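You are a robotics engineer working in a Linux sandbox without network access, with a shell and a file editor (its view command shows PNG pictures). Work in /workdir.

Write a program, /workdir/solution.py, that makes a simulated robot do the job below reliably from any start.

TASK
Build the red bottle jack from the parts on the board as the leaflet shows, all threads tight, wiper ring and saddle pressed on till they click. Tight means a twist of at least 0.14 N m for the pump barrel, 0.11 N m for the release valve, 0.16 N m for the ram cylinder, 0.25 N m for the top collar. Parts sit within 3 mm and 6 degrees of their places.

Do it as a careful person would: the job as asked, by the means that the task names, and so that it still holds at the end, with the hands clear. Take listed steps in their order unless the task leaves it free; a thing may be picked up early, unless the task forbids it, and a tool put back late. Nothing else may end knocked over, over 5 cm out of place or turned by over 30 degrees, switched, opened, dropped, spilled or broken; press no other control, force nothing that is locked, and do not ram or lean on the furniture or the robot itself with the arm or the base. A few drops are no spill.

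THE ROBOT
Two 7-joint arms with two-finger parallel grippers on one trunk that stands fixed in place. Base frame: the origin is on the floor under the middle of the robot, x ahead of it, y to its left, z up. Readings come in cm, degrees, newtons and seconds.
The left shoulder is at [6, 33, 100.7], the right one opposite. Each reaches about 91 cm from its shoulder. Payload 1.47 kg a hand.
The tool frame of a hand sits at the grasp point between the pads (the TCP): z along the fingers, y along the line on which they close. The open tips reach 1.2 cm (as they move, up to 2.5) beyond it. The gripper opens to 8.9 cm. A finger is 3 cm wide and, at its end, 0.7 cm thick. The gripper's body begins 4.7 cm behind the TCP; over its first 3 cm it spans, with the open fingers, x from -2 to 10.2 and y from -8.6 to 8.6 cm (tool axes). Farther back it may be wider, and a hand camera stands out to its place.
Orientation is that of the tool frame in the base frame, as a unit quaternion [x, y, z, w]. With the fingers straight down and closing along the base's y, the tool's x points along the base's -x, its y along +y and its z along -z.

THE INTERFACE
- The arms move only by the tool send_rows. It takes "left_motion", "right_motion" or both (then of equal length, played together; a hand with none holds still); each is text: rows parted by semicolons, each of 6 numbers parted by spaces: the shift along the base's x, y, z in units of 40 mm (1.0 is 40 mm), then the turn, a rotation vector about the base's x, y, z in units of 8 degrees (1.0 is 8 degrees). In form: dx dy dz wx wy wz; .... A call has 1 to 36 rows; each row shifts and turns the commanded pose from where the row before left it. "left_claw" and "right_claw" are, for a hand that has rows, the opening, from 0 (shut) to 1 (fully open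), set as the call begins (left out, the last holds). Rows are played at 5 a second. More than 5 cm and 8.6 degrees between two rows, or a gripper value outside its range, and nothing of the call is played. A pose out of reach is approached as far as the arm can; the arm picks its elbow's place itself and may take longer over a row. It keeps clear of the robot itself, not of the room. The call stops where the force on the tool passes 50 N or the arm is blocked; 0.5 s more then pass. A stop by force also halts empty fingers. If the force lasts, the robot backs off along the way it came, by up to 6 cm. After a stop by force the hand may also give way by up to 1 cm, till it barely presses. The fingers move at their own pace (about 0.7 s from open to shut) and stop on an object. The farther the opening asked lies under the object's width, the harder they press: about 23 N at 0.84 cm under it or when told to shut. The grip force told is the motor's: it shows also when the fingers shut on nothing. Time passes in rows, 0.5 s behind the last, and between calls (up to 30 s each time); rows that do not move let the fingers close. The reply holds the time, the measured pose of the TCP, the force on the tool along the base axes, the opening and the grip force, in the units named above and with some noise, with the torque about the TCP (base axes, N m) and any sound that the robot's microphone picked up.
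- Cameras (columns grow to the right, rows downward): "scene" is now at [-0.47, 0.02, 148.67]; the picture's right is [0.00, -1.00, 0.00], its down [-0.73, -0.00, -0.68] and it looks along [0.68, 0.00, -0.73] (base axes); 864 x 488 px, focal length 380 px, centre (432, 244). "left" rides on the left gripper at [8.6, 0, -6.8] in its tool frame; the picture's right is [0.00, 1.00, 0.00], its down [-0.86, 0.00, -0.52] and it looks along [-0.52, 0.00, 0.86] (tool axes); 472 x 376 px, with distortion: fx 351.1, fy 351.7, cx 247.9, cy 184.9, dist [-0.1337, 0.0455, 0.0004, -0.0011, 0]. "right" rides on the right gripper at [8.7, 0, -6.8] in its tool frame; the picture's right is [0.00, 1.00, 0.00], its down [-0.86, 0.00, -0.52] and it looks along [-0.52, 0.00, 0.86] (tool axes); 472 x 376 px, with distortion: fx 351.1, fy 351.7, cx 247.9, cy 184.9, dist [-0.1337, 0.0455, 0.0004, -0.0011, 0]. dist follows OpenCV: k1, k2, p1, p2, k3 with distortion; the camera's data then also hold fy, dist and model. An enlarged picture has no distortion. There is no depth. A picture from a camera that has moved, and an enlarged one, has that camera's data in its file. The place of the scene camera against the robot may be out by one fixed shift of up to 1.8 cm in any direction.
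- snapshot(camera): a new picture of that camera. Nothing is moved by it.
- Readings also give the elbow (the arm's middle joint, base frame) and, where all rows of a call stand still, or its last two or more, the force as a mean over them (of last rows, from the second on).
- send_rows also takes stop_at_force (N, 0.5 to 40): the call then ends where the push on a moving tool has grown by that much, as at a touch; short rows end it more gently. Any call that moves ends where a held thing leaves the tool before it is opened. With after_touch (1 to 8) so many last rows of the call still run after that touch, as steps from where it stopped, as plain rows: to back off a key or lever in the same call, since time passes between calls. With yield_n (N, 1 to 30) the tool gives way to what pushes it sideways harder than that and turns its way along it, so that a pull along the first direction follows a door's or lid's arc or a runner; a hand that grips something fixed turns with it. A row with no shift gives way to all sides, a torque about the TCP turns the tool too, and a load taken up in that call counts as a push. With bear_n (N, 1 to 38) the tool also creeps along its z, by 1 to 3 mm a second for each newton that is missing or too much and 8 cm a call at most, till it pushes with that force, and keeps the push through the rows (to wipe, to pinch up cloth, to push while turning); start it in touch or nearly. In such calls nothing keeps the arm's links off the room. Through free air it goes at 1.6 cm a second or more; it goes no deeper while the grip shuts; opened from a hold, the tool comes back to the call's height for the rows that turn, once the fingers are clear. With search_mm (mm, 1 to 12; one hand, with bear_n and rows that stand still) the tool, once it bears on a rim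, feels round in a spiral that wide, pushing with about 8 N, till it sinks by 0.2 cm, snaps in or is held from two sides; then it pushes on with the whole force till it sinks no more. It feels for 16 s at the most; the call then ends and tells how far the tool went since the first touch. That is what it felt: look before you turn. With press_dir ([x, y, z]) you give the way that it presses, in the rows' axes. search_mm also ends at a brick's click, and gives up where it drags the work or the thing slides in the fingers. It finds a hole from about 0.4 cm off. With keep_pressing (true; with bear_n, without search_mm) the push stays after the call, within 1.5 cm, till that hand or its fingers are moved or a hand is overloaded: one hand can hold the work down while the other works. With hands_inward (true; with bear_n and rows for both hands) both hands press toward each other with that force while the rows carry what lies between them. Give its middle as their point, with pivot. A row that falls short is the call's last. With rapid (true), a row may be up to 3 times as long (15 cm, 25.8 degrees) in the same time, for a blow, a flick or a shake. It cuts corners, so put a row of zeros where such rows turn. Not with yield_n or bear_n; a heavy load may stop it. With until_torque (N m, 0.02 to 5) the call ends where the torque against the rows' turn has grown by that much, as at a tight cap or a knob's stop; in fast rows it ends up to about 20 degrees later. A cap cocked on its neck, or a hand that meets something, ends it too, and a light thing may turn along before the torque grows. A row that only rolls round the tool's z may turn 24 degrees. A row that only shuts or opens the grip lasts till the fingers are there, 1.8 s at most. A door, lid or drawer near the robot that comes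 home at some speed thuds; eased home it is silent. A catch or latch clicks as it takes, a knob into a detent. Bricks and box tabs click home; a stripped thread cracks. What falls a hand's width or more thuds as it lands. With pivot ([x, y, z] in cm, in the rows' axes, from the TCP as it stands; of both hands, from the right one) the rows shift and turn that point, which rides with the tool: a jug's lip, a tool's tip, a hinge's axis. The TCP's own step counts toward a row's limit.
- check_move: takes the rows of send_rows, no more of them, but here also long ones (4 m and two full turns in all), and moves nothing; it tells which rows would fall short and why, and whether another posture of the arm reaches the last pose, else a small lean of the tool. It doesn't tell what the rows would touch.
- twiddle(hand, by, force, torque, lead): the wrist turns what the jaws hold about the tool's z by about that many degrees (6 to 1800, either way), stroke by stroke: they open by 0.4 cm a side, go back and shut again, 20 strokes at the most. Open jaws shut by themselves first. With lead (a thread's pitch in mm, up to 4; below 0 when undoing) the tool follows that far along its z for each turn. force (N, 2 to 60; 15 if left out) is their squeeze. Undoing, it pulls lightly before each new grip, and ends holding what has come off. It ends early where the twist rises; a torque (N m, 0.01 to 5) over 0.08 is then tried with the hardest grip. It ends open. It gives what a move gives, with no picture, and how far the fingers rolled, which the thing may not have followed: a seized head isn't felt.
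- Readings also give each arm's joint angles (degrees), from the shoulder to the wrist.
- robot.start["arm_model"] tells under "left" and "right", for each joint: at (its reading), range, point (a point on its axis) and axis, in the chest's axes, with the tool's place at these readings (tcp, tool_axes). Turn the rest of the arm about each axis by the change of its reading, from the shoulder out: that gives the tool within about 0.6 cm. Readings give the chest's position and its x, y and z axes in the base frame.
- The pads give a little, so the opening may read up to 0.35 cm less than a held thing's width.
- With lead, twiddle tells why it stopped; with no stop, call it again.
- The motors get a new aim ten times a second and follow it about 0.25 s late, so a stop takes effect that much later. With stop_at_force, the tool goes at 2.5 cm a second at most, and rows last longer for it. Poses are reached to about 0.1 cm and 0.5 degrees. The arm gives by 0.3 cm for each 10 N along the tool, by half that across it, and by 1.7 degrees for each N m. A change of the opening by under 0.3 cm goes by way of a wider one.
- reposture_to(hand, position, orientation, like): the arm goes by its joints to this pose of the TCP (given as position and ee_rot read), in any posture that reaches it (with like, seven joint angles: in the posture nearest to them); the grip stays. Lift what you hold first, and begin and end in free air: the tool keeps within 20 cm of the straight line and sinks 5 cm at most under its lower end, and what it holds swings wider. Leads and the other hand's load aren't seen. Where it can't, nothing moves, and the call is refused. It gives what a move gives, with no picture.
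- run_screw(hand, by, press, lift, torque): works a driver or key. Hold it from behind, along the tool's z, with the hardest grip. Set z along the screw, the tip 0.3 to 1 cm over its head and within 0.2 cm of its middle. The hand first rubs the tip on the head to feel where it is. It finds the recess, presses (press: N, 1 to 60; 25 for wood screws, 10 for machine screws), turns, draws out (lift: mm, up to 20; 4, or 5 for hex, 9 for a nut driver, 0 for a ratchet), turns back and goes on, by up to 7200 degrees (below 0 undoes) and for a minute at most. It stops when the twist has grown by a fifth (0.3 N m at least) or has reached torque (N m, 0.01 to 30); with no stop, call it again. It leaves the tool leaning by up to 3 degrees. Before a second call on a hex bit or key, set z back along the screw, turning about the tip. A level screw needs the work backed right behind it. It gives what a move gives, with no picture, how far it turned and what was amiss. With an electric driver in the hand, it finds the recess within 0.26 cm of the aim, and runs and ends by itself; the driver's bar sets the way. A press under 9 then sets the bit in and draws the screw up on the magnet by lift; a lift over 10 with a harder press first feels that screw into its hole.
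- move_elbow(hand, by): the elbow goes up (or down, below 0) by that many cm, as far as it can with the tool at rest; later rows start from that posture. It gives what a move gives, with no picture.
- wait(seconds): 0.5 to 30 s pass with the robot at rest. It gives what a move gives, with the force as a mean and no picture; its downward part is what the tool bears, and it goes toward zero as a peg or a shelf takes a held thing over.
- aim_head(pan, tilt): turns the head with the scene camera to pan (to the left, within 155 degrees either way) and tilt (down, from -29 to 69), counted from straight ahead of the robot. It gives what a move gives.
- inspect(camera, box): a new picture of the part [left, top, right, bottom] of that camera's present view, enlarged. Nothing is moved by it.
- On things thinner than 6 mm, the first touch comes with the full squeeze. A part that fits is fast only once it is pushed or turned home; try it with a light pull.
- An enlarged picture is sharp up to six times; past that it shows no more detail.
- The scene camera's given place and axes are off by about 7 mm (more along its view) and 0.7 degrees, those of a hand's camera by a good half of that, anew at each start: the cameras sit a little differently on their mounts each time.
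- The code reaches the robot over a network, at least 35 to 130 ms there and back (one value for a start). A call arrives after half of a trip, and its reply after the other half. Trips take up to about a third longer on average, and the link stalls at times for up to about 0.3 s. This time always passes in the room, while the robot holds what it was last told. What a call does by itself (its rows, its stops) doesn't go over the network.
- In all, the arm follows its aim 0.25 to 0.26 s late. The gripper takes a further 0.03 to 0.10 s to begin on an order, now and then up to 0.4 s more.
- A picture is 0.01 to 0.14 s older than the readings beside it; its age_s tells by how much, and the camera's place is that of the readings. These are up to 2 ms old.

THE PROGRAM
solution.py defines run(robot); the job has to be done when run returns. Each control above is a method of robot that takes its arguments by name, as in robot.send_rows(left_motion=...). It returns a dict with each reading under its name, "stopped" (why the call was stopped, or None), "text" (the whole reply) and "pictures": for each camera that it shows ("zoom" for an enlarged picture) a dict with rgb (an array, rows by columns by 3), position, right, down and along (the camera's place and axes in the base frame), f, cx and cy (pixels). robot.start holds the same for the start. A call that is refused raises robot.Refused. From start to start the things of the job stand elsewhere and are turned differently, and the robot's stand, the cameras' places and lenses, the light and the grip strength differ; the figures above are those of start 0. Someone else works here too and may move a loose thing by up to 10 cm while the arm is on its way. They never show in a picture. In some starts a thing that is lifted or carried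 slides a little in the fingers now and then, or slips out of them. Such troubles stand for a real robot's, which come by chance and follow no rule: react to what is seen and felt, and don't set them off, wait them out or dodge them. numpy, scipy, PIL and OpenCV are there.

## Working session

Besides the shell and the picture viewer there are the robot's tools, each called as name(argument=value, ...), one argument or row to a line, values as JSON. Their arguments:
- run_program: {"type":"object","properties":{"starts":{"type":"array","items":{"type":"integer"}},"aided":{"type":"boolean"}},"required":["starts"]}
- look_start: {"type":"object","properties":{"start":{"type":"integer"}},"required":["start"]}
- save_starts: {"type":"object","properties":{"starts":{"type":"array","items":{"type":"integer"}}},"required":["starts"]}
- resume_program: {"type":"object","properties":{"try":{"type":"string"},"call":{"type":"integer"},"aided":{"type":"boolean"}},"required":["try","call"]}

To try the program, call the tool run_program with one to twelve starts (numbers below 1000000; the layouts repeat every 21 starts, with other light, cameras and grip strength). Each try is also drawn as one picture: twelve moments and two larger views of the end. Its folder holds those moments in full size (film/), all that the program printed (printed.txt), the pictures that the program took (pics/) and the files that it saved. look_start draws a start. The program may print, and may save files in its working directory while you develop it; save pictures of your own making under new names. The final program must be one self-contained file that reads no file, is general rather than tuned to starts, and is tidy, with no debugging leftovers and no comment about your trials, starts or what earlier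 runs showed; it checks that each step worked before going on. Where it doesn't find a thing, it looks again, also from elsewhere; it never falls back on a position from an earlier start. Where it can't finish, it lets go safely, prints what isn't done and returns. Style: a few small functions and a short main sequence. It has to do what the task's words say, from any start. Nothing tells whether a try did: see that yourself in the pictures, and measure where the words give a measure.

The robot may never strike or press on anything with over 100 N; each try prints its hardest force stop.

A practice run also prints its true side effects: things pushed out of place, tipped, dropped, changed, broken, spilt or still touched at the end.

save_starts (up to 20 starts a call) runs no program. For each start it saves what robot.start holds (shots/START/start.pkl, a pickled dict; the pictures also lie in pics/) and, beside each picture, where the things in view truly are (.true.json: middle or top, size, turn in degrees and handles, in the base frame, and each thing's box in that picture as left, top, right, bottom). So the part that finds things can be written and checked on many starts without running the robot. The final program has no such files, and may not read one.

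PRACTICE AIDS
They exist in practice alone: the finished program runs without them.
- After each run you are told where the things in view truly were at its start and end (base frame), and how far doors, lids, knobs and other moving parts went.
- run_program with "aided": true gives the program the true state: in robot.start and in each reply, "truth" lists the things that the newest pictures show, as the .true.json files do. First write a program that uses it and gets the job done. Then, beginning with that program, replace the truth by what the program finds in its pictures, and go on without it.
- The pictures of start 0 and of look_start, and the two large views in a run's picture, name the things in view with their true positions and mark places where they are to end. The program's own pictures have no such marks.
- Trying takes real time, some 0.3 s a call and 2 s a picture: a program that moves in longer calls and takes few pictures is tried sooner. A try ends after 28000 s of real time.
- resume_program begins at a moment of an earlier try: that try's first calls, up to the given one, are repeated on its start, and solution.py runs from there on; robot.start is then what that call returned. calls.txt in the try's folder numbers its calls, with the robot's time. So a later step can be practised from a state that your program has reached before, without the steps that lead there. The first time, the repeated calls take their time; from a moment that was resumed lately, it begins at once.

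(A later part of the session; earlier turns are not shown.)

```bash
cd /workdir/dev && wc -l src/*.py && cat build.sh && cat src/a_base.py src/b_parts.py
```

```text
  199 src/a_base.py
   83 src/b_parts.py
  210 src/c_arm.py
  142 src/d_view.py
   54 src/e_fit.py
  156 src/f_find.py
   74 src/g_site.py
  159 src/h_plan.py
  180 src/j_work.py
    1 src/z_dev.py
 1258 total
#!/bin/bash
# build.sh final | dev | <main file> [python settings]
cd /workdir/dev
if [ "$1" = final ]; then cat src/*.py | grep -v '# DEV$' > ../solution.py
elif [ "$1" = dev ]; then cat src/*.py > ../solution.py
else (cat src/*.py; echo "STATE,FIRST,LAST=None,0,11"; echo "$2"; cat $1) > ../solution.py; fi
python -c "import ast;ast.parse(open('/workdir/solution.py').read())"; wc -l ../solution.py
"""Build the red bottle jack as its leaflet shows.

Lengths are in cm and angles in degrees. Poses are 4x4 matrices in the board frame: its origin is on
the board's top under the middle of the jack's base, x points to the back, y to the left and z up.
A part's own frame has its origin at its foot and z along its axis.
"""
import contextlib
import copy
import itertools
from collections import namedtuple
from functools import cache, cached_property

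import cv2
import numpy as np
from scipy import ndimage, optimize
from scipy.spatial.transform import Rotation


class Trouble(Exception):
    """Something did not go as planned."""


# ---------------------------------------------------------------- geometry

UP = np.array([0.0, 0.0, 1.0])


def shift(x, y=0.0, z=0.0):
    xyz = np.stack(np.broadcast_arrays(x, y, z), -1)
    pose = np.tile(np.eye(4), xyz.shape[:-1] + (1, 1))
    pose[..., :3, 3] = xyz
    return pose


def turn(x=0.0, y=0.0, z=0.0):
    vector = np.stack(np.broadcast_arrays(x, y, z), -1)
    pose = np.tile(np.eye(4), vector.shape[:-1] + (1, 1))
    matrix = Rotation.from_rotvec(vector.reshape(-1, 3), degrees=True).as_matrix()
    pose[..., :3, :3] = matrix.reshape(vector.shape + (3,))
    return pose


def inverse(pose):
    return np.linalg.inv(pose)


def carry(pose, points):
    """Points (n, 3) of a frame, as seen from outside; pose may be a stack of poses."""
    return np.asarray(points, float) @ np.swapaxes(pose[..., :3, :3], -1, -2) + pose[..., None, :3, 3]


def length(vectors):
    return np.sqrt(np.einsum('...i,...i', vectors, vectors))


def unit(vectors):
    return vectors / (length(vectors)[..., None] + 1e-9)


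def wrap(angle):
    return (angle + 180) % 360 - 180


def heading(vector):
    return np.degrees(np.arctan2(vector[..., 1], vector[..., 0]))


def angle_between(a, b):
    return np.degrees(np.arccos(np.clip((unit(a) * unit(b)).sum(-1), -1, 1)))


def rotation_vector(pose):
    return Rotation.from_matrix(pose[..., :3, :3]).as_rotvec(degrees=True)


def lean_to(axis):
    """The shortest rotation vector that takes the vertical to this axis."""
    return unit(np.cross(UP, axis) + [1e-6, 0, 0]) * angle_between(UP, axis)[..., None]


def raised(pose, height):
    return shift(0, 0, height) @ pose


def swung(pose, centre, angle):
    """The pose turned about the vertical through a point."""
    return shift(*centre) @ turn(z=angle) @ shift(*-centre) @ pose


def best(matches):
    """Of (score, thing) pairs, the one with the highest score."""
    return max(matches, key=lambda match: match[0])


def grid(*values):
    return [a.ravel() for a in np.meshgrid(*values, indexing='ij')]


@cache
def rounded_rectangle(x, y, radius, spacing):
    """Evenly spaced points round a widened rectangle, and the way outward at each."""
    angle = np.radians(np.r_[0:361:5] + 2.5)
    outward = np.c_[np.cos(angle), np.sin(angle), 0 * angle]
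    corners = np.sign(outward) * [x, y, 0] + radius * outward
    run = np.r_[0, length(np.diff(corners, axis=0)).cumsum()]
    stops = np.linspace(0, run[-1], max(12, int(run[-1] / spacing)), endpoint=False)
    points = np.transpose([np.interp(stops, run, values) for values in corners.T])
    return points, unit(np.cross(np.roll(points, -1, 0) - np.roll(points, 1, 0), UP))


class Solid:
    """A box over the ranges x, y, z, widened sideways by a radius (so also a cylinder), with a bore along z."""

    def __init__(self, x, y, z, radius=0.0, bore=0.0, colour=None, bevel=0.1):
        low, high = np.array([np.broadcast_to(span, 2) for span in (x, y, z)], float).T
        self.pose, self.half = shift(*(low + high) / 2), (high - low) / 2
        self.radius, self.bore, self.colour, self.bevel = radius, bore, colour, bevel
        self.size = self.half + [radius, radius, 0]

    def at(self, pose):
        moved = copy.copy(self)
        moved.pose = pose @ self.pose
        return moved

    def local(self, points):
        return (points - self.pose[:3, 3]) @ self.pose[:3, :3]

    def distance(self, points, hollow=True):
        local = self.local(points)
        x, y, z = (np.abs(local) - self.half).T
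        side = np.sqrt(x.clip(0) ** 2 + y.clip(0) ** 2) + np.maximum(x, y).clip(max=0) - self.radius
        if self.bore and hollow:
            side = np.maximum(side, self.bore - length(local[..., :2]))
        return np.sqrt(side.clip(0) ** 2 + z.clip(0) ** 2) + np.maximum(side, z).clip(max=0)

    def hides(self, points, eye, margin):
        start = self.local(points)
        ray, size = self.local(eye) - start + 1e-9, self.size + margin - 0.3 * self.bevel
        one, two = (-size - start) / ray, (size - start) / ray
        enter, leave = np.minimum(one, two).max(1).clip(0), np.maximum(one, two).min(1).clip(max=1)
        if not self.half[:2].any():
            speed = length(ray[:, :2])
            nearest = -(start * ray)[:, :2].sum(1) / speed ** 2
            miss = length((start + nearest[:, None] * ray)[:, :2])
            chord = np.sqrt((size[0] ** 2 - miss ** 2).clip(0)) / speed
            enter, leave = np.maximum(enter, nearest - chord), np.minimum(leave, nearest + chord)
        widest = np.maximum(*[length((start + t[:, None] * ray)[:, :2]) for t in (enter, leave)])
        return (enter < leave) & ((widest > self.bore - margin) | (self.bore == 0))

    def rim(self, spacing):
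        return rounded_rectangle(*self.half[:2], self.radius, spacing)

    def balls(self):
        """Rows (x, y, z, radius) of spheres that fill the solid."""
        radius = self.size.min()
        steps = [np.linspace(-room, room, 1 + int(np.ceil(1.6 * room / max(radius, 0.55) - 0.01))) for room in self.size - radius]
        centres = carry(self.pose, np.transpose(grid(*steps)))
        return np.c_[centres, np.full(len(centres), radius)]

    def outline(self, eye, spacing):
        """Points on the edges that are seen from the eye, and the way outward at each."""
        eye, points, outward = self.local(eye), [], []
        walls = [(1, *self.rim(spacing))] + [(-1, *rounded_rectangle(0, 0, self.bore, spacing))] * (self.bore > 0)
        for (facing, rim, side), end in itertools.product(walls, (-UP, UP)):
            side, edge = facing * side, rim + end * self.half
            on_side, on_end = ((eye - edge) * side).sum(1), (eye - edge) @ end
            normal = unit(on_end[:, None] * side - on_side[:, None] * end) * np.sign(on_end)[:, None]
            rounding = np.where((on_side * on_end < 0)[:, None], normal - side - end, -0.8 * side)
            shown = (on_side > 0) | (on_end > 0)
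            points.append((edge + self.bevel * (facing > 0) * rounding)[shown])
            outward.append(normal[shown])
        rim, _ = self.rim(self.size[0] / 15)
        bearing = np.angle(1 - (rim[:, 0] + 1j * rim[:, 1]) / (eye[0] + 1j * eye[1] + 1e-9))
        heights = np.arange(spacing / 2 - self.half[2], self.half[2] - spacing / 4, spacing)[:, None] * UP
        for sign in (-1, 1) * bool(np.ptp(bearing) < 2.5):
            foot = rim[np.argmax(sign * bearing)]
            points.append(foot + heights)
            outward.append(0 * heights + sign * unit(np.cross(UP, foot - eye)))
        return carry(self.pose, np.vstack(points)), np.vstack(outward) @ self.pose[:3, :3].T


def distance(solids, points, far=3.0):
    """The signed distance from each point to the nearest solid, as far as it is under `far`."""
    flat = points.reshape(-1, 3)
    nearest, (x, y, z) = np.full(len(flat), far), flat.T.copy()
    low, high = flat.min(0, initial=np.inf), flat.max(0, initial=-np.inf)
    for solid in solids:
        extent = np.abs(solid.pose[:3, :3]) @ solid.size + far
        start, end = solid.pose[:3, 3] - extent, solid.pose[:3, 3] + extent
        if np.all(end > low) and np.all(start < high):
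            near = np.flatnonzero((x > start[0]) & (x < end[0]) & (y > start[1]) & (y < end[1]) & (z < end[2]))
            nearest[near] = np.minimum(nearest[near], solid.distance(flat[near]))
    return nearest.reshape(points.shape[:-1])


def hidden(solids, points, eye, margin=-0.02):
    return np.any([solid.hides(points, eye, margin) for solid in solids] + [np.zeros(len(points), bool)], axis=0)


# ---------------------------------------------------------------- the parts and the board

BENCH, BENCH_EDGE = -1.4, -18.0


Heights = namedtuple('Heights', 'clear entry free seated')


class Part:
    """A part's shape, and how it is fitted.

    It is held by the piece numbered `hold` and goes on the base at `y`. On the way down its foot passes these
    heights: clear of all below, at the entry of its seat, far enough in to be let go or screwed, and seated."""

    def __init__(self, name, pieces, heights, y=0.0, hold=-1, twist=0.0, clicks=False, reversible=False, holder=None):
        self.name, self.pieces, self.heights, self.y = name, pieces, Heights(*heights), y
        self.twist, self.clicks, self.reversible, self.holder = twist, clicks, reversible, holder
        self.handle = pieces[hold]
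        self.width, self.round = 2 * self.handle.size[1], self.handle.radius > 0
        self.height = max(piece.pose[2, 3] + piece.half[2] for piece in pieces)
        self.spacing = np.clip(self.height / 12, 0.25, 0.5)
        self.skin = np.vstack([carry(piece.pose, piece.rim(0.9)[0] + z * UP) for piece in pieces
                               for z in np.linspace(-1, 1, 3 + int(2 * piece.half[2])) * piece.half[2]])

    def middle(self, pose):
        return pose[..., :3, 3] + pose[..., :3, 2] * self.height / 2

    def reversed(self, pose):
        return pose @ shift(0, 0, self.height) @ turn(x=180)

    def solids(self, pose):
        return [piece.at(pose) for piece in self.pieces]


def tube(low, high, radius, bore, colour, bevel=0.12):
    return Solid(0, 0, (low, high), radius, bore, colour, bevel)


def post(x, y, long, wide, high, bore=0.0):
    return Solid((x - long / 2, x + long / 2), (y - wide / 2, y + wide / 2), (0, high), bore=bore)


PARTS = [
    Part('check valve', [tube(0, 1.8, 0.73, 0, 'yellow', 0.2)],
         (3.4, 3.4, 3.25, 0.8), y=-5.2, reversible=True),
    Part('pump barrel', [tube(0, 0.6, 0.78, 0.55, 'steel'), tube(0.6, 2.2, 1.2, 0.55, 'steel'), tube(2.2, 4.6, 1.03, 0.58, 'steel')],
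         (3.4, 3.4, 3.24, 2.78), y=-5.2, twist=0.14),
    Part('pump plunger', [tube(0, 3.5, 0.52, 0, 'steel'), tube(3.5, 5.4, 0.83, 0, 'black', 0.25)],
         (7.4, 7.4, 5.5, 3.8), y=-5.2),
    Part('release valve', [tube(0, 2.5, 0.45, 0, 'steel'), Solid((-1.5, 1.5), (-0.3, 0.3), (2.5, 4.1), colour='yellow')],
         (2.0, 2.0, 1.28, 0.83), y=5.2, twist=0.11, holder=shift(-8.5, 12.2) @ turn(z=90)),
    Part('ram cylinder', [tube(0, 11.2, 1.5, 1.15, 'steel')],
         (3.3, 3.3, 2.46, 2.0), twist=0.16, reversible=True),
    Part('tank seal', [tube(0, 0.6, 2.8, 2.42, 'black')],
         (13.2, 3.3, 2.6, 2.0), reversible=True, holder=shift(-8, 20.5, 1.2)),
    Part('oil tank', [tube(0, 9.6, 2.7, 2.43, 'red')],
         (13.2, 3.3, 2.6, 2.6), reversible=True),
    Part('ram', [tube(0, 14.2, 1.1, 0, 'steel'), tube(12.9, 14.2, 1.1, 0.58, 'steel')],
         (13.2, 13.2, 3.0, 2.0), hold=0, holder=shift(1, -12.8)),
    Part('top collar', [tube(0, 1.2, 2.8, 1.5, 'red'), tube(1.2, 2.5, 2.15, 1.15, 'red')],
         (16.25, 15.2, 12.7, 12.18), hold=0, twist=0.25),
    Part('wiper ring', [tube(0, 0.9, 1.6, 1.15, 'blue', 0.2)],
         (16.25, 16.25, 14.68, 14.68), clicks=True, reversible=True, holder=shift(-9.3, 4.5, 1.2)),
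    Part('saddle', [tube(0, 1.3, 0.55, 0, 'steel'), tube(1.3, 2.3, 1.5, 0, 'black', 0.22)],
         (16.25, 16.25, 15.0, 15.0), clicks=True),
]
BASE = [Solid((-2.7, 2.7), (-5.8, 5.8), (0, 0.7), 1.2), Solid((-2.1, 2.1), (-5.45, 5.45), (0.7, 2), 1.2),
        Solid(0, 0, (2, 3.3), 2.35, 1.55), Solid(0, -5.2, (2, 3.4), 1.3, 0.83), Solid(0, 5.2, (1.99, 2), 0.55, bevel=0)]
HOLDERS = [post(-9.3, -4, 2.3, 2.3, 1, 0.65), post(-8.5, -17.5, 3, 3, 0.4, 0.85), post(-8.5, -23.2, 2.5, 2.5, 1.8, 0.62),
           post(1, -12.8, 3.7, 3.7, 2, 1.2), post(1, 13, 4.5, 4.5, 1.2, 1.6), post(-8.5, 12.2, 2.5, 2.5, 1.4, 0.6),
           *[post(-9.3, 4.5 + y, 3.8, 0.8, 1.2) for y in (-1.1, 1.1)],
           *[post(-8, 20.5 + y, 6.2, 0.8, 1.2) for y in (-1.8, 1.8)],
           *[post(x, 0, 1, 10.4, 0.6) for x in (-4.5, 4.5)], *[post(0, y, 5, 1, 0.6) for y in (-7.6, 7.6)]]
BENCH_TOP = Solid((BENCH_EDGE, 80), (-150, 150), (BENCH - 5, BENCH))
BACK_OF_BENCH = Solid((27, 80), (-150, 150), (BENCH, 10))
BOARD = Solid((-13.5, 6.5), (-28, 28), (BENCH + 0.2, 0))
VICE = [Solid((-15.3, -6), (-49.5, -35.5), (BENCH, 0), 1.5), Solid((-15, -4.3), (-47.2, -37.8), (0, 5.6)),
        Solid((-18, -10.5), (-48.6, -36.4), (7, 11.3)), Solid((-23, -14), (-46, -39), (0, 9)),
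        Solid((-24.3, -23.1), (-51, -34), (2.6, 3.8))]
LEAFLET = [Solid((-9.6, 9.6), (-21, 21), (BENCH, BENCH + 0.3)),
           Solid((0, 0.4), (-21, 21), (0, 30)).at(shift(-9.6, 0, BENCH) @ turn(y=28))]
```

```bash
cd /workdir/dev && cat src/c_arm.py src/d_view.py
```

```text
# ---------------------------------------------------------------- the arms

FINGERS_DOWN = turn(x=180)
OPEN = 8.9
LENS, LENS_AXIS = np.array([8.66, 0, -6.8]), np.array([-0.5168, 0, 0.8561])
UPPER_ARM, FOREARM, WRIST_OFFSET, HAND_LENGTH = 29.8, 35.1, 7.6, 24.7
FULL_STRETCH = 63.7


def tip_reach(opening):
    """How far the finger tips lie beyond the TCP: their linkage swings them forward as they close."""
    return np.sqrt(5.5 ** 2 - (opening / 2 - 0.9) ** 2) - 3.0


def hand_solids(opening, play=0.0):
    """The fingers with room to open by `play`, their linkage, the body, the camera and the wrist, in the tool frame."""
    tip, inner, outer = tip_reach(opening), opening / 2, (opening + play) / 2
    finger = [Solid((-1.5, 1.5), (inner, outer + 0.68), (tip - 4.1, tip)),
              Solid((-1.0, 1.0), (inner, outer + 1.4), (tip - 4.5, tip - 0.9)),
              Solid((-1.0, 1.0), (inner, outer + 2.3), (tip - 6, tip - 3.3)),
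              Solid((-1.6, 1.6), (inner + 0.5, 5.8 + 0.72 * outer), (-9, tip - 4.8)),
              Solid((1.0, 2.7), (-4.2, 4.2), (-6.3, -4.6))]
    body = [Solid((-2.4, 2.4), (-5.2, 5.2), (-9.8, -5)), Solid((-3.8, 3.8), (-4.8, 4.8), (-15.5, -7.9)),
            Solid((7.2, 11.4), (-2.1, 2.1), (-10.2, -6)), Solid((4, 8), (-1.5, 1.5), (-12.5, -9.5)),
            Solid(0, 0, (-30, -13), 4.2)]
    return finger + [solid.at(turn(z=180)) for solid in finger] + body


@cache
def hand_balls(opening, play=0.0):
    """Rows (x, y, z, radius) of spheres that cover the hand, with the corners of its pads."""
    outer = (opening + play) / 2 + 0.6
    corners = grid((-1.42, 1.42), (-outer, -opening / 2, opening / 2, outer), tip_reach(opening), 0)
    return np.vstack([np.transpose(corners)] + [solid.balls() for solid in hand_solids(opening, play)])


def tool_pose(point, lean, roll):
    """The tool at a point, leaning by a level rotation vector, with its camera toward the heading `roll`."""
    return shift(*np.moveaxis(point, -1, 0)) @ turn(*np.moveaxis(lean, -1, 0)) @ turn(z=roll) @ FINGERS_DOWN


def viewing_pose(target, lean, roll, reach):
    """A tool pose whose camera looks at the target from so far away."""
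    return tool_pose(target, lean, roll) @ shift(*-(LENS + np.multiply.outer(reach, LENS_AXIS)).T)


class Arm:
    """One arm: its last readings in the board frame, a model of its reach, and checked moves."""

    def __init__(self, robot, name):
        self.robot, self.name = robot, name
        self.side = 1 if name == 'left' else -1
        self.from_robot = np.eye(4)
        self.mount = np.add(robot.start['chest position'], robot.start['arm_model'][name]['point'][0])
        self.reply = robot.start
        self.part = self.held = None
        self.sounds = []

    def reading(self, what):
        return np.array(self.reply[f'{self.name}_{what}'], float)

    @property
    def pose(self):
        pose = shift(*self.reading('position'))
        pose[:3, :3] = Rotation.from_quat(self.reading('ee_rot')).as_matrix()
        return self.from_robot @ pose

    @property
    def shoulder(self):
        return carry(self.from_robot, [self.mount])[0]

    @property
    def elbow(self):
        return carry(self.from_robot, [self.reading('elbow')])[0]

    @property
    def opening(self):
        return float(self.reading('gripper_width'))

    @property
    def force(self):
        return self.from_robot[:3, :3] @ self.reading('wrist_force')

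    def posture(self, poses):
        """Wrist, elbow, stretch, and the last two joints' angles that the arm roughly takes at tool poses."""
        axis = poses[..., :3, 2]
        back = poses[..., :3, 3] - HAND_LENGTH * axis
        elbow = self.shoulder
        for _ in range(2):
            inward = unit(np.cross(axis, np.cross(elbow - back, axis)))
            wrist = back + WRIST_OFFSET * inward
            stretch, line = length(wrist - self.shoulder), unit(wrist - self.shoulder)
            along = np.clip((UPPER_ARM ** 2 - FOREARM ** 2 + stretch ** 2) / (2 * stretch), -UPPER_ARM, UPPER_ARM)
            across = unit(np.cross(UP, line))
            out = np.cross(line, across)
            elbow = self.shoulder + along[..., None] * line + (np.sqrt(UPPER_ARM ** 2 - along ** 2) - 7)[..., None] * out
        roll = np.degrees(np.arctan2(-(inward * poses[..., :3, 1]).sum(-1), -(inward * poses[..., :3, 0]).sum(-1)))
        return wrist, elbow, stretch, angle_between(wrist - elbow, axis), roll

    def strain(self, poses):
        """Zero for easy poses, rising toward the arm's limits, and infinite beyond them."""
        _, _, stretch, bend, roll = self.posture(poses)
        excess = np.stack([(stretch - 61) / (FULL_STRETCH - 61), (28 - stretch) / 8, (np.abs(roll) - 135) / 28,
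                           (45 - bend) / 27, (bend - 135) / 20]).clip(0)
        return np.where(excess.max(0) > 1, np.inf, (excess ** 2).sum(0))

    def coordinates(self, pose):
        """Position, lean and roll of a pose; the roll is counted the way the last joint can turn."""
        lean = lean_to(-pose[:3, 2])
        roll = heading((turn(*-lean) @ pose)[:3, 0])
        middle = heading(pose[:3, 3] - self.shoulder) + self.posture(pose)[4]
        return np.r_[pose[:3, 3], lean, middle + wrap(roll - middle)]

    def path(self, stops, step=3.0, swing=7.5):
        """Closely spaced poses through the stops."""
        poses = [stops[0][None]]
        for a, b in itertools.pairwise(map(self.coordinates, stops)):
            d = b - a
            count = int(max(length(d[:3]) / step, 1.05 * np.hypot(length(d[3:6]), d[6]) / swing)) + 1
            while True:
                c = np.linspace(a, b, count + 1)
                leg = tool_pose(c[:, :3], c[:, 3:6], c[:, 6])
                if length(rotation_vector(leg[1:] @ inverse(leg[:-1]))).max() <= swing:
                    break
                count += 1
            poses.append(leg[1:])
        return np.concatenate(poses)

    def rows(self, poses):
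        """The steps between poses, in the robot's axes and the rows' units."""
        if self.posture(poses[1:])[2].max() > FULL_STRETCH + 0.6:
            raise Trouble(f'the {self.name} arm would have to stretch too far')
        poses = inverse(self.from_robot) @ poses
        return np.c_[np.diff(poses[:, :3, 3], axis=0) / 4, rotation_vector(poses[1:] @ inverse(poses[:-1])) / 8]

    def motion(self, rows):
        return {f'{self.name}_motion': ';'.join(' '.join(f'{v:.4f}' for v in row) for row in rows)}

    def send(self, rows, opening=None, **options):
        if opening is not None:
            options[f'{self.name}_claw'] = float(np.clip(opening / OPEN, 0, 1))
        self.reply = self.robot.send_rows(**self.motion(rows), **options)
        self.sounds += [word for line in self.reply['text'].splitlines() if line.startswith('heard')
                        for word in line.replace(',', ' ').split()[1:]]
        return self.reply['stopped']

    def rest(self, rows=1, opening=None, **options):
        return self.send(np.zeros((rows, 6)), opening, **options)

    def within_reach(self, poses):
        """The poses, drawn toward the shoulder where they would stretch the arm too far."""
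        for _ in range(3):
            excess = (self.posture(poses)[2] - FULL_STRETCH + 0.1).clip(0)
            poses = shift(*(unit(self.shoulder - poses[..., :3, 3]).T * 1.1 * excess)[:2]) @ poses
        return poses

    def can_follow(self, poses):
        rows = self.rows(poses[np.linspace(0, len(poses) - 1, min(len(poses), 37)).round().astype(int)])
        try:
            return 'every row is in reach' in self.robot.check_move(**self.motion(rows))['text']
        except self.robot.Refused:
            return False

    def raise_elbow(self):
        """The elbow drifts sideways as the arm moves; keep it on top, clear of the bench."""
        across = unit(np.cross(UP, self.posture(self.pose)[0] - self.shoulder))
        if abs((self.elbow - self.shoulder) @ across) > 8:
            with contextlib.suppress(self.robot.Refused):
                self.reply = self.robot.move_elbow(hand=self.name, by=25)

    def follow(self, poses, opening=None):
        rows = self.rows(poses)
        for some in np.array_split(rows, 1 + len(rows) // 15):
            self.raise_elbow()
            stopped = self.send(some, opening)
            if stopped or 'out of reach' in self.reply['text']:
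                raise Trouble(f'the {self.name} arm did not get there ({stopped or "out of reach"})')

    def go(self, *stops, step=3.0):
        poses = self.within_reach(self.path([self.pose, *stops], step))
        self.follow(np.vstack([[self.pose], poses[1:]]))
        if length((poses[-1] - self.pose)[:3, 3]) > 0.4:
            self.follow(self.path([self.pose, poses[-1]]))

    def feel(self, goal, force, step=0.4):
        """Go toward a pose, and tell whether something was touched on the way."""
        rows = self.rows(self.path([self.pose, goal], step))
        return any(self.send(rows[first:first + 36], stop_at_force=force) for first in range(0, len(rows), 36))

    def solids(self):
        links = [Solid(0, 0, (-5, length(end - self.elbow) + 5), 5.5).at(shift(*self.elbow) @ turn(*lean_to(end - self.elbow)))
                 for end in (self.shoulder, self.posture(self.pose)[0])]
        return links + [solid.at(self.pose) for solid in hand_solids(self.opening)]

    def settle(self, goal, point=(0, 0, 2.5), within=0.06):
        """Correct what the joints' friction leaves over at a point of the tool; tell whether something was touched."""
        for gain in (1, 0.8, 0.6, 0.6, 0.6, 0.6):
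            if length(carry(goal, [point]) - carry(self.pose, [point]))[0] < within:
                break
            if self.send(gain * self.rows(self.path([self.pose, goal], 0.3)), stop_at_force=6):
                return True
        return False

    def parking_pose(self, work):
        """Beside the robot and out of the other arm's way, with the hand's camera on the work."""
        bearing = heading(self.shoulder - work) - 25 * self.side
        lean = carry(turn(z=bearing), [[0, 30, 0]])[0]
        return self.within_reach(viewing_pose(work + 4 * UP, lean, bearing, 60))


# ---------------------------------------------------------------- pictures

def sample(image, pixels):
    """The image's values at pixel coordinates (..., 2), interpolated."""
    flat = pixels.reshape(-1, 2).astype('f4')
    padded = np.resize(flat, (-(-max(len(flat), 1) // 1024), 1024, 2))
    values = cv2.remap(image, padded, None, cv2.INTER_LINEAR, borderMode=cv2.BORDER_REPLICATE)
    return values.reshape((-1,) + image.shape[2:])[:len(flat)].reshape(pixels.shape[:-1] + image.shape[2:])


class View:
    """A picture without lens distortion, and the pose of the camera that took it."""

    def __init__(self, camera, picture):
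        self.camera = camera
        self.focal = np.array([picture['f'], picture.get('fy', picture['f'])])
        self.centre = np.array([picture['cx'], picture['cy']]) - 0.5
        self.rgb = np.ascontiguousarray(picture['rgb'])
        self.matrix = np.vstack([np.c_[np.diag(self.focal), self.centre], UP])
        if 'dist' in picture:
            self.rgb = cv2.undistort(self.rgb, self.matrix, np.array(picture['dist'], float))
        self.given = np.eye(4)
        self.given[:3] = np.transpose([picture[key] for key in ('right', 'down', 'along', 'position')])
        self.pose = self.given
        self.blockers, self.board_colour = [], None

    @cached_property
    def tones(self):
        """Brightness and two colour differences, weighted so that a shadow counts less than a change of colour."""
        mix = np.array([[0.3, 0.4, 0.3], [1.5, -1.5, 0], [1, 1, -2]], 'f4')
        return cv2.GaussianBlur(self.rgb.astype('f4') @ mix.T, (0, 0), 0.7)

    @cached_property
    def colours(self):
        return colour_layers(self)

    @cached_property
    def unblocked(self):
        mask = np.ones(self.rgb.shape[:2], 'f4')
        for solid in self.blockers:
            corners = carry(solid.pose, np.transpose(grid(*[(-1, 1)] * 3)) * (solid.size + 0.15))
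            if ((corners - self.eye) @ self.pose[:3, 2]).min() > 1:
                cv2.fillConvexPoly(mask, cv2.convexHull(self.pixels(corners).astype('i4')), 0)
        return mask

    def shows(self, points, others=()):
        inside = (np.abs(self.pixels(points) / self.rgb.shape[1::-1] - 0.5) < 0.485).all(1)
        solids = [*others, *self.blockers]
        if solids and inside.any():
            middle = points.mean(0)
            way = unit(self.eye - middle)
            aside = length(np.cross([solid.pose[:3, 3] for solid in solids] - middle, way)) - length(points - middle).max()
            near = itertools.compress(solids, aside < length(np.array([solid.size for solid in solids])))
            inside[inside] = ~hidden(near, points[inside] + 0.25 * way, self.eye, 0.1)
        return inside

    @property
    def eye(self):
        return self.pose[:3, 3]

    def pixels(self, points):
        local = (points - self.eye) @ self.pose[:3, :3]
        return local[..., :2] / np.maximum(local[..., 2:], 0.1) * self.focal + self.centre

    def local_rays(self, pixels):
        flat = (pixels - self.centre) / self.focal
        return unit(np.concatenate([flat, np.ones_like(flat[..., :1])], -1))

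    def rays(self, pixels):
        return self.local_rays(pixels) @ self.pose[:3, :3].T


def find_board(view):
    """The board's rough pose from one picture: a red base with a grey ring, on a yellow board."""
    red, green, blue = np.moveaxis(np.log(view.rgb.astype('f4') + 12), -1, 0)
    is_red = (red - green > 0.55) & (green - blue < 0.3)
    yellow = np.clip((green - blue - 0.22) * 6, -1, 1) * (red - green < 0.45)
    maps = cv2.GaussianBlur(np.dstack([is_red * 2 - 1, yellow]).astype('f4'), (0, 0), 1.2)
    x, y = grid(np.arange(-17.25, 10), np.arange(-31.5, 32))
    on_base, by_base = (abs(x) < 3.5) & (abs(y) < 6.6), (abs(x) < 6.5) & (abs(y) < 9.5)
    on_ring, on_board = abs(np.hypot(x, y) - 1.95) < 0.4, (abs(x + 3.5) < 10) & (abs(y) < 28)
    points = np.c_[x, y, 2.0 * on_base + 1.3 * on_ring]
    weights = np.c_[np.where(on_base & ~on_ring, 4, -2 * by_base), np.where(on_board, 1, -1.5) * ~by_base]

    def poses(ray, depth, yaw):
        return shift(*np.moveaxis(view.eye + np.multiply.outer(depth, ray) - 2 * UP, -1, 0)) @ turn(z=yaw)

    def score(pose):
        return (sample(maps, view.pixels(carry(pose, points))) * weights).sum((-1, -2)) / np.abs(weights).sum()

    _, _, stats, middles = cv2.connectedComponentsWithStats(is_red.astype('u1'))
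    guesses = []
    for area, middle in zip(stats[1:, cv2.CC_STAT_AREA], middles[1:]):
        depth = view.focal[0] * np.sqrt(75 / area)
        if 40 < depth < 180:
            guesses.extend(poses(view.rays(middle), *grid(depth * np.arange(0.7, 1.4, 0.06), np.arange(0, 360, 7.5))))
    if not guesses:
        return None
    best = guesses[np.argmax([score(pose) for pose in guesses])]
    found = optimize.minimize(lambda v: -score(best @ shift(*v[:3]) @ turn(z=v[3])), np.zeros(4), method='Nelder-Mead',
                              options={'initial_simplex': 2 * np.eye(5, 4)})
    trace('board score', -found.fun)  # DEV
    return best @ shift(*found.x[:3]) @ turn(z=found.x[3]) if -found.fun > 0.3 else None


def calibrate(views):
    """How each camera truly sits on its mount: the rays to features seen twice have to meet."""
    sift = cv2.SIFT_create(nfeatures=1200, contrastThreshold=0.015, enable_precise_upscale=True)
    found = [sift.detectAndCompute(cv2.cvtColor(view.rgb, cv2.COLOR_RGB2GRAY), None) for view in views]
    rays = [view.local_rays(cv2.KeyPoint_convert(points)) for view, (points, _) in zip(views, found)]
    matches = [(i, j, rays[i][best.queryIdx], rays[j][best.trainIdx])
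               for i, j in itertools.combinations(range(len(views)), 2) if length(views[i].eye - views[j].eye) > 3
               for best, second in cv2.BFMatcher().knnMatch(found[i][1], found[j][1], k=2)
               if best.distance < 0.75 * second.distance]
    first, second, first_rays, second_rays = map(np.array, zip(*matches))
    cameras, which = np.unique([view.camera for view in views], return_inverse=True)
    poses = np.array([view.pose for view in views])

    def mounts(values):
        values = values.reshape(-1, 6).T
        return shift(*values[:3]) @ turn(*values[3:])

    def misses(values, chosen=slice(None)):
        true = poses @ mounts(values)[which]
        one, two = true[first[chosen]], true[second[chosen]]
        a = np.einsum('nij,nj->ni', one[:, :3, :3], first_rays[chosen])
        b = np.einsum('nij,nj->ni', two[:, :3, :3], second_rays[chosen])
        between, normal = two[:, :3, 3] - one[:, :3, 3], np.cross(a, b)
        miss = (between * normal).sum(1) / np.hypot(length(np.cross(between, a)), length(np.cross(between, b)))
        depth = (np.cross(between, b) * normal).sum(1) / (length(normal) ** 2 + 1e-12)
        return 350 * miss, one[:, 2, 3] + depth * a[:, 2]

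    values = np.zeros(6 * len(cameras))
    for limit in (16, 6, 2, 1):
        miss, height = misses(values)
        good = (np.abs(miss) < limit) & (np.abs(height - 4) < 13)
        values = optimize.least_squares(lambda v: np.r_[misses(v, good)[0], np.tile(0.05 * v, 60)], values,
                                        loss='cauchy', f_scale=limit / 4).x
    trace('calibration', good.sum(), len(good), misses(values, good)[0].std(), values)  # DEV
    return dict(zip(cameras, mounts(values)))
```

```bash
cd /workdir/dev && cat src/e_fit.py src/f_find.py
```

```text
# ---------------------------------------------------------------- fitting shapes to pictures

LEVEL, UPRIGHT = np.eye(6)[[0, 1, 5]], np.eye(6)[[0, 1, 2, 5]]


def visible_edges(pieces, pose, view, others, spacing):
    """Points of a shape's outline that a view can show, and the way outward at each, in the shape's frame."""
    eye = carry(inverse(pose), [view.eye])[0]
    points, outward = map(np.vstack, zip(*[piece.outline(eye, spacing) for piece in pieces]))
    seen = ~hidden(pieces, points, eye)
    seen[seen] = view.shows(carry(pose, points[seen]), others)
    return points[seen], outward[seen]


def nearest_edges(view, points, outward, reach):
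    """For each point of an outline, how far outward the picture has an edge, and how clear that is."""
    step = np.maximum(0.6 * length(points - view.eye)[:, None] / view.focal[0], reach / 5)
    middle = view.pixels(points)
    across = view.pixels(points + step * outward) - middle
    along = view.pixels(points + step * unit(np.cross(outward, points - view.eye))) - middle
    line = (middle[:, None] + np.arange(-13, 14)[:, None] * across[:, None]).astype('f4')
    tones = sum(sample(view.tones, line + side * along[:, None].astype('f4')) for side in (-1.5, 1.5))
    slope = length(tones[:, 4:] + tones[:, 3:-1] - tones[:, 1:-3] - tones[:, :-4]) / (tones[..., :1].mean(1) + 40)
    before, here, after = slope[:, :-2], slope[:, 1:-1], slope[:, 2:]
    clear = (here > before) * (here >= after) * here ** 2 / (here * slope.max(1, keepdims=True) + 0.15 ** 2)
    best = np.arange(len(points)), (clear * np.exp(-np.arange(-10, 11) ** 2 / 50)).argmax(1)
    between = (after[best] - before[best]) / (4 * here[best] - 2 * before[best] - 2 * after[best] + 1e-9)
    return (best[1] - 10 + between.clip(-1, 1)) * step[:, 0], clear[best]


def fit(pieces, pose, views, others, reaches, spacing, freedom=np.eye(6), doubt=6.0):
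    """Move a shape from a guess till its outline lies on the pictures' edges; gives (the share that does, the pose).

    Each round looks for edges within one of the reaches. The rows of freedom are the twists it may use.
    The share counts a length `doubt` of outline as missed, so that a glimpse proves little."""
    centre = [np.mean([piece.pose[:3, 3] for piece in pieces], axis=0)]
    for count, reach in enumerate(reaches):
        if count % 3 == 0:
            edges = [(view, *visible_edges(pieces, pose, view, others, spacing)) for view in views]
        placed = [(view, carry(pose, points), outward @ pose[:3, :3].T) for view, points, outward in edges if len(points)]
        if not placed:
            return 0.0, pose
        points, outward, offset, clear = map(np.concatenate, zip(*[(*edge[1:], *nearest_edges(*edge, reach)) for edge in placed]))
        middle = carry(pose, centre)[0]
        effect, change = np.c_[outward, np.cross(points - middle, outward)] @ freedom.T, np.zeros(len(freedom))
        for scale in (2, 1, 0.5, 0.4):
            weight = clear / (1 + ((offset - effect @ change) / (scale * reach)) ** 2) ** 2
            change = np.linalg.solve(effect.T * weight @ effect + 0.2 * np.eye(len(change)), effect.T * weight @ offset)
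        twist = change @ freedom
        pose = shift(*middle + twist[:3]) @ turn(*np.degrees(twist[3:])) @ shift(*-middle) @ pose
    fit.last = carry(inverse(pose), points), outward @ pose[:3, :3], offset - effect @ change, clear  # DEV
    return np.sum(clear * np.exp(-0.5 * ((offset - effect @ change) / (0.8 * reach)) ** 2)) / (len(points) + doubt / spacing), pose


# ---------------------------------------------------------------- finding things

COLOURS = ('red', 'blue', 'yellow', 'steel', 'black')
FIELD = np.array([[-21.0, -42.0, BENCH], [27.0, 42.0, 15.0]])
CELL = 0.3
GROUND = np.dstack(np.meshgrid(*[np.arange(low, high - 0.01, CELL) for low, high in FIELD.T[:2]], [0], indexing='ij'))


def ramp(values, low, high):
    return np.clip((values - low) / (high - low), 0, 1)


def colour_layers(view):
    """How well each pixel fits each of the parts' colours, judged against the board's own colour."""
    red, green, blue = np.moveaxis(np.log(cv2.GaussianBlur(view.rgb.astype('f4'), (0, 0), 1) + 12) - view.board_colour, -1, 0)
    reddish, yellowish, light = red - green, green - blue, (red + green) / 2
    is_blue = ramp(red - blue, -0.65, -0.85)
    grey = ramp(red - blue, 0, -0.5) * (1 - is_blue)
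    return np.dstack([ramp(reddish, 0.22, 0.45), is_blue, ramp(red - blue, 0.06, 0.2) * (yellowish > 0), grey,
                      grey * ramp(light, 0, -0.9)]).astype('f4')


def sweep(views, pictures, heights, cell):
    """For each height, the sum of the views' pictures as they fall on that level of the field."""
    rows, columns, _ = np.rint(np.ptp(FIELD, axis=0) / cell).astype(int)
    pictures = [picture * view.unblocked[..., None] for view, picture in zip(views, pictures)]
    for z in heights:
        level = np.array([[0, cell, FIELD[0, 0]], [cell, 0, FIELD[0, 1]], [0, 0, z], [0, 0, 1]])
        yield sum(cv2.warpPerspective(picture, view.matrix @ inverse(view.pose)[:3] @ level, (columns, rows),
                                      flags=cv2.INTER_LINEAR | cv2.WARP_INVERSE_MAP) for view, picture in zip(views, pictures))


def colour_volume(views):
    """For each colour and each point of the field, the share of the views that show that colour there."""
    pictures = [np.dstack([view.colours, view.unblocked]) for view in views]
    levels = sweep(views, pictures, np.arange(*FIELD[:, 2], CELL), CELL)
    return np.stack([np.moveaxis(level[..., :-1] / (level[..., -1:] + 0.3), -1, 0) for level in levels], axis=1)


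def relief(views):
    """The height of each cell of the field: the level at which the views' fine detail agrees best."""
    pictures = []
    for view in views:
        scale = view.focal[0] / length(view.eye)
        smooth = cv2.GaussianBlur(np.log(view.rgb.astype('f4') + 12), (0, 0), 0.08 * scale)
        detail = smooth - cv2.GaussianBlur(smooth, (0, 0), 0.3 * scale)
        detail /= np.sqrt(cv2.GaussianBlur(length(detail) ** 2, (0, 0), 0.3 * scale) + 0.02 ** 2)[..., None]
        pictures.append(np.dstack([detail, length(detail) ** 2]))
    heights, agreement = np.arange(BENCH, 6, 0.2), []
    for level in sweep(views, pictures, heights, CELL / 2):
        joint, own = (cv2.GaussianBlur(power, (0, 0), 2)[::2, ::2] for power in (length(level[..., :3]) ** 2, level[..., 3]))
        agreement.append((joint - own) / (own + 1))
    return ndimage.median_filter(np.where(np.max(agreement, 0) > 1.2, heights[np.argmax(agreement, 0)], BENCH), 5)


def resting_places(fixtures):
    """The heights on which a part may rest, each with the cells of the field where it can."""
    x, y, _ = np.moveaxis(GROUND, -1, 0)
    free = (x > BENCH_EDGE) & (x < 22) & (np.abs(y) < 40) & (distance(fixtures + BASE, GROUND + 0.1 * UP) > 0.3)
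    beyond = np.abs(BOARD.local(GROUND))[..., :2] - BOARD.half[:2]
    beyond = beyond.max(-1)
    return [(BENCH, free & (beyond > 0)), (0, free & (beyond < 1.5)),
            (1.2, free & (distance(HOLDERS, GROUND + UP) < 1.8))]


def likely_poses(part, volume, places, tilt, headings):
    """The poses of one tilt at which the part's shape matches a lump of its colours, as (score, pose)."""
    size = np.max([piece.size for piece in part.pieces], axis=0) * [1, 1, 0] + 0.7
    points = np.random.default_rng(0).uniform(-size, size + part.height * UP, (4000, 3))
    gaps = np.array([piece.distance(points, hollow=piece.bore > part.height) for piece in part.pieces])
    inside, around = np.flatnonzero(gaps.min(0) < -0.08)[:40], np.flatnonzero(np.abs(gaps.min(0) - 0.45) < 0.2)[:80]
    colours = np.array([COLOURS.index(piece.colour) for piece in part.pieces])[gaps.argmin(0)]
    rows, columns, margin = *volume.shape[2:], int(8.5 / CELL)
    padded = {colour: np.pad(volume[colour], ((0, 20), (margin, margin), (margin, margin)), 'edge') for colour in set(colours)}

    def mean(pose, chosen):
        both = carry(pose, np.vstack([points[chosen], points[chosen] * [-1, -1, 1]]))
        cells = np.rint((both - BENCH * UP) / CELL).astype(int) + [margin, margin, 0]
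        above = [padded[colour][z, x:x + rows, y:y + columns] for colour, (x, y, z) in zip(np.tile(colours[chosen], 2), cells) if z > 0]
        return sum(above) / len(above)

    found = []
    for turned in turn(z=np.arange(headings) * 360 / headings + 90) @ turn(y=tilt) @ shift(0, 0, -part.height / 2):
        for floor, area in places:
            pose = raised(turned, floor - carry(turned, points[gaps.min(0) < 0])[:, 2].min())
            match = (mean(pose, inside) - 0.95 * mean(pose, around)) * area
            peaks = (match == cv2.dilate(match, np.ones((7, 7)))) & (match > 0.25 * match.max())
            order = np.argsort(-match[peaks])[:12]
            found += zip(match[peaks][order], shift(*GROUND[peaks][order].T) @ pose)
    return found


def colour_contrast(part, pose, views, others):
    """How much better the part's colours fit just inside its outline than just outside."""
    steps = [np.zeros(1)]
    for view in views:
        points, outward = visible_edges(part.pieces, pose, view, others, 0.4)
        eye = carry(inverse(pose), [view.eye])[0]
        if len(points):
            colour = np.array([COLOURS.index(piece.colour) for piece in part.pieces])[
                np.argmin([piece.distance(points - 0.15 * outward) for piece in part.pieces], axis=0)]
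            inner, outer = (sample(view.colours, view.pixels(carry(pose, points + step * outward))) for step in (-0.18, 0.3))
            against_air = ~hidden(part.pieces, points + 0.3 * outward + 9 * unit(points - eye), eye)
            steps.append((inner - outer)[np.arange(len(points)), colour][against_air])
    return np.concatenate(steps).mean()


def square(part, pose):
    """The nearest pose in which the part stands upright or lies level."""
    lean, middle = lean_to(pose[:3, 2]), part.middle(pose)
    return shift(*middle) @ turn(*unit(lean) * 90 * np.rint(length(lean) / 90) - lean) @ shift(*-middle) @ pose


def refine(part, guess, views, others):
    """The pose of a resting part near a guess, and a score: edges, colours and touching the ground all count."""
    share, pose = fit(part.pieces, guess, views, others, (0.5, 0.4, 0.3, 0.2, 0.15, 0.1), part.spacing)
    squared_share, squared = fit(part.pieces, square(part, pose), views, others, (0.2, 0.15, 0.1), part.spacing, UPRIGHT)
    if squared_share > share - 0.04:
        pose, share = squared, squared_share + 0.04
    gap = distance(others, carry(pose, part.skin)).min()
    return share + min(colour_contrast(part, pose, views, others), 0.5) - 0.5 * ramp(abs(gap), 0.15, 0.7), pose


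def dropped(part, pose, others):
    """The pose moved up or down a little, till the part just rests on something."""
    lifts = np.arange(-1.5, 0.5, 0.05)
    gaps = distance(others, carry(raised(pose, lifts), part.skin)).min(1)
    return raised(pose, lifts[np.argmax(gaps > -0.04)]) if gaps.max() > -0.04 else pose


def alike(part, pose, other):
    return length(part.middle(pose) - part.middle(other)) < 1 and angle_between(pose[:3, 2], other[:3, 2]) < 35


def distinct(part, matches):
    """The poses of (score, pose) matches, best first, without those that repeat a better one."""
    kept = []
    for _, pose in sorted(matches, key=lambda match: -match[0]):
        if not any(alike(part, pose, other) for other in kept):
            kept.append(pose)
            yield pose


def search(part, views, volume, places, others):
    """The best matches of a part in the views, as (score, pose)."""
    guesses, rough = [part.holder] * (part.holder is not None), []
    for tilt, headings, count in ((0, 1, 8), (180, 1, 3), (25, 8, 3), (55, 12, 4), (88, 16 + 2 * int(part.height), 8)):
        poses = distinct(part, likely_poses(part, volume, places, tilt, headings))
        guesses += itertools.islice((pose for pose in poses if distance(others, part.middle(pose)) > 0.2), count)
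    for guess in guesses:
        useful = [view for view in views if view.shows(part.middle(guess)[None], others)[0]][:10]
        share, pose = fit(part.pieces, dropped(part, guess, others), useful, (), (0.6, 0.4, 0.2), 1.5 * part.spacing, LEVEL)
        rough.append((share + min(colour_contrast(part, pose, useful, ()), 0.5), pose))
    return [refine(part, pose, views, others) for pose in itertools.islice(distinct(part, rough), 6)]
```

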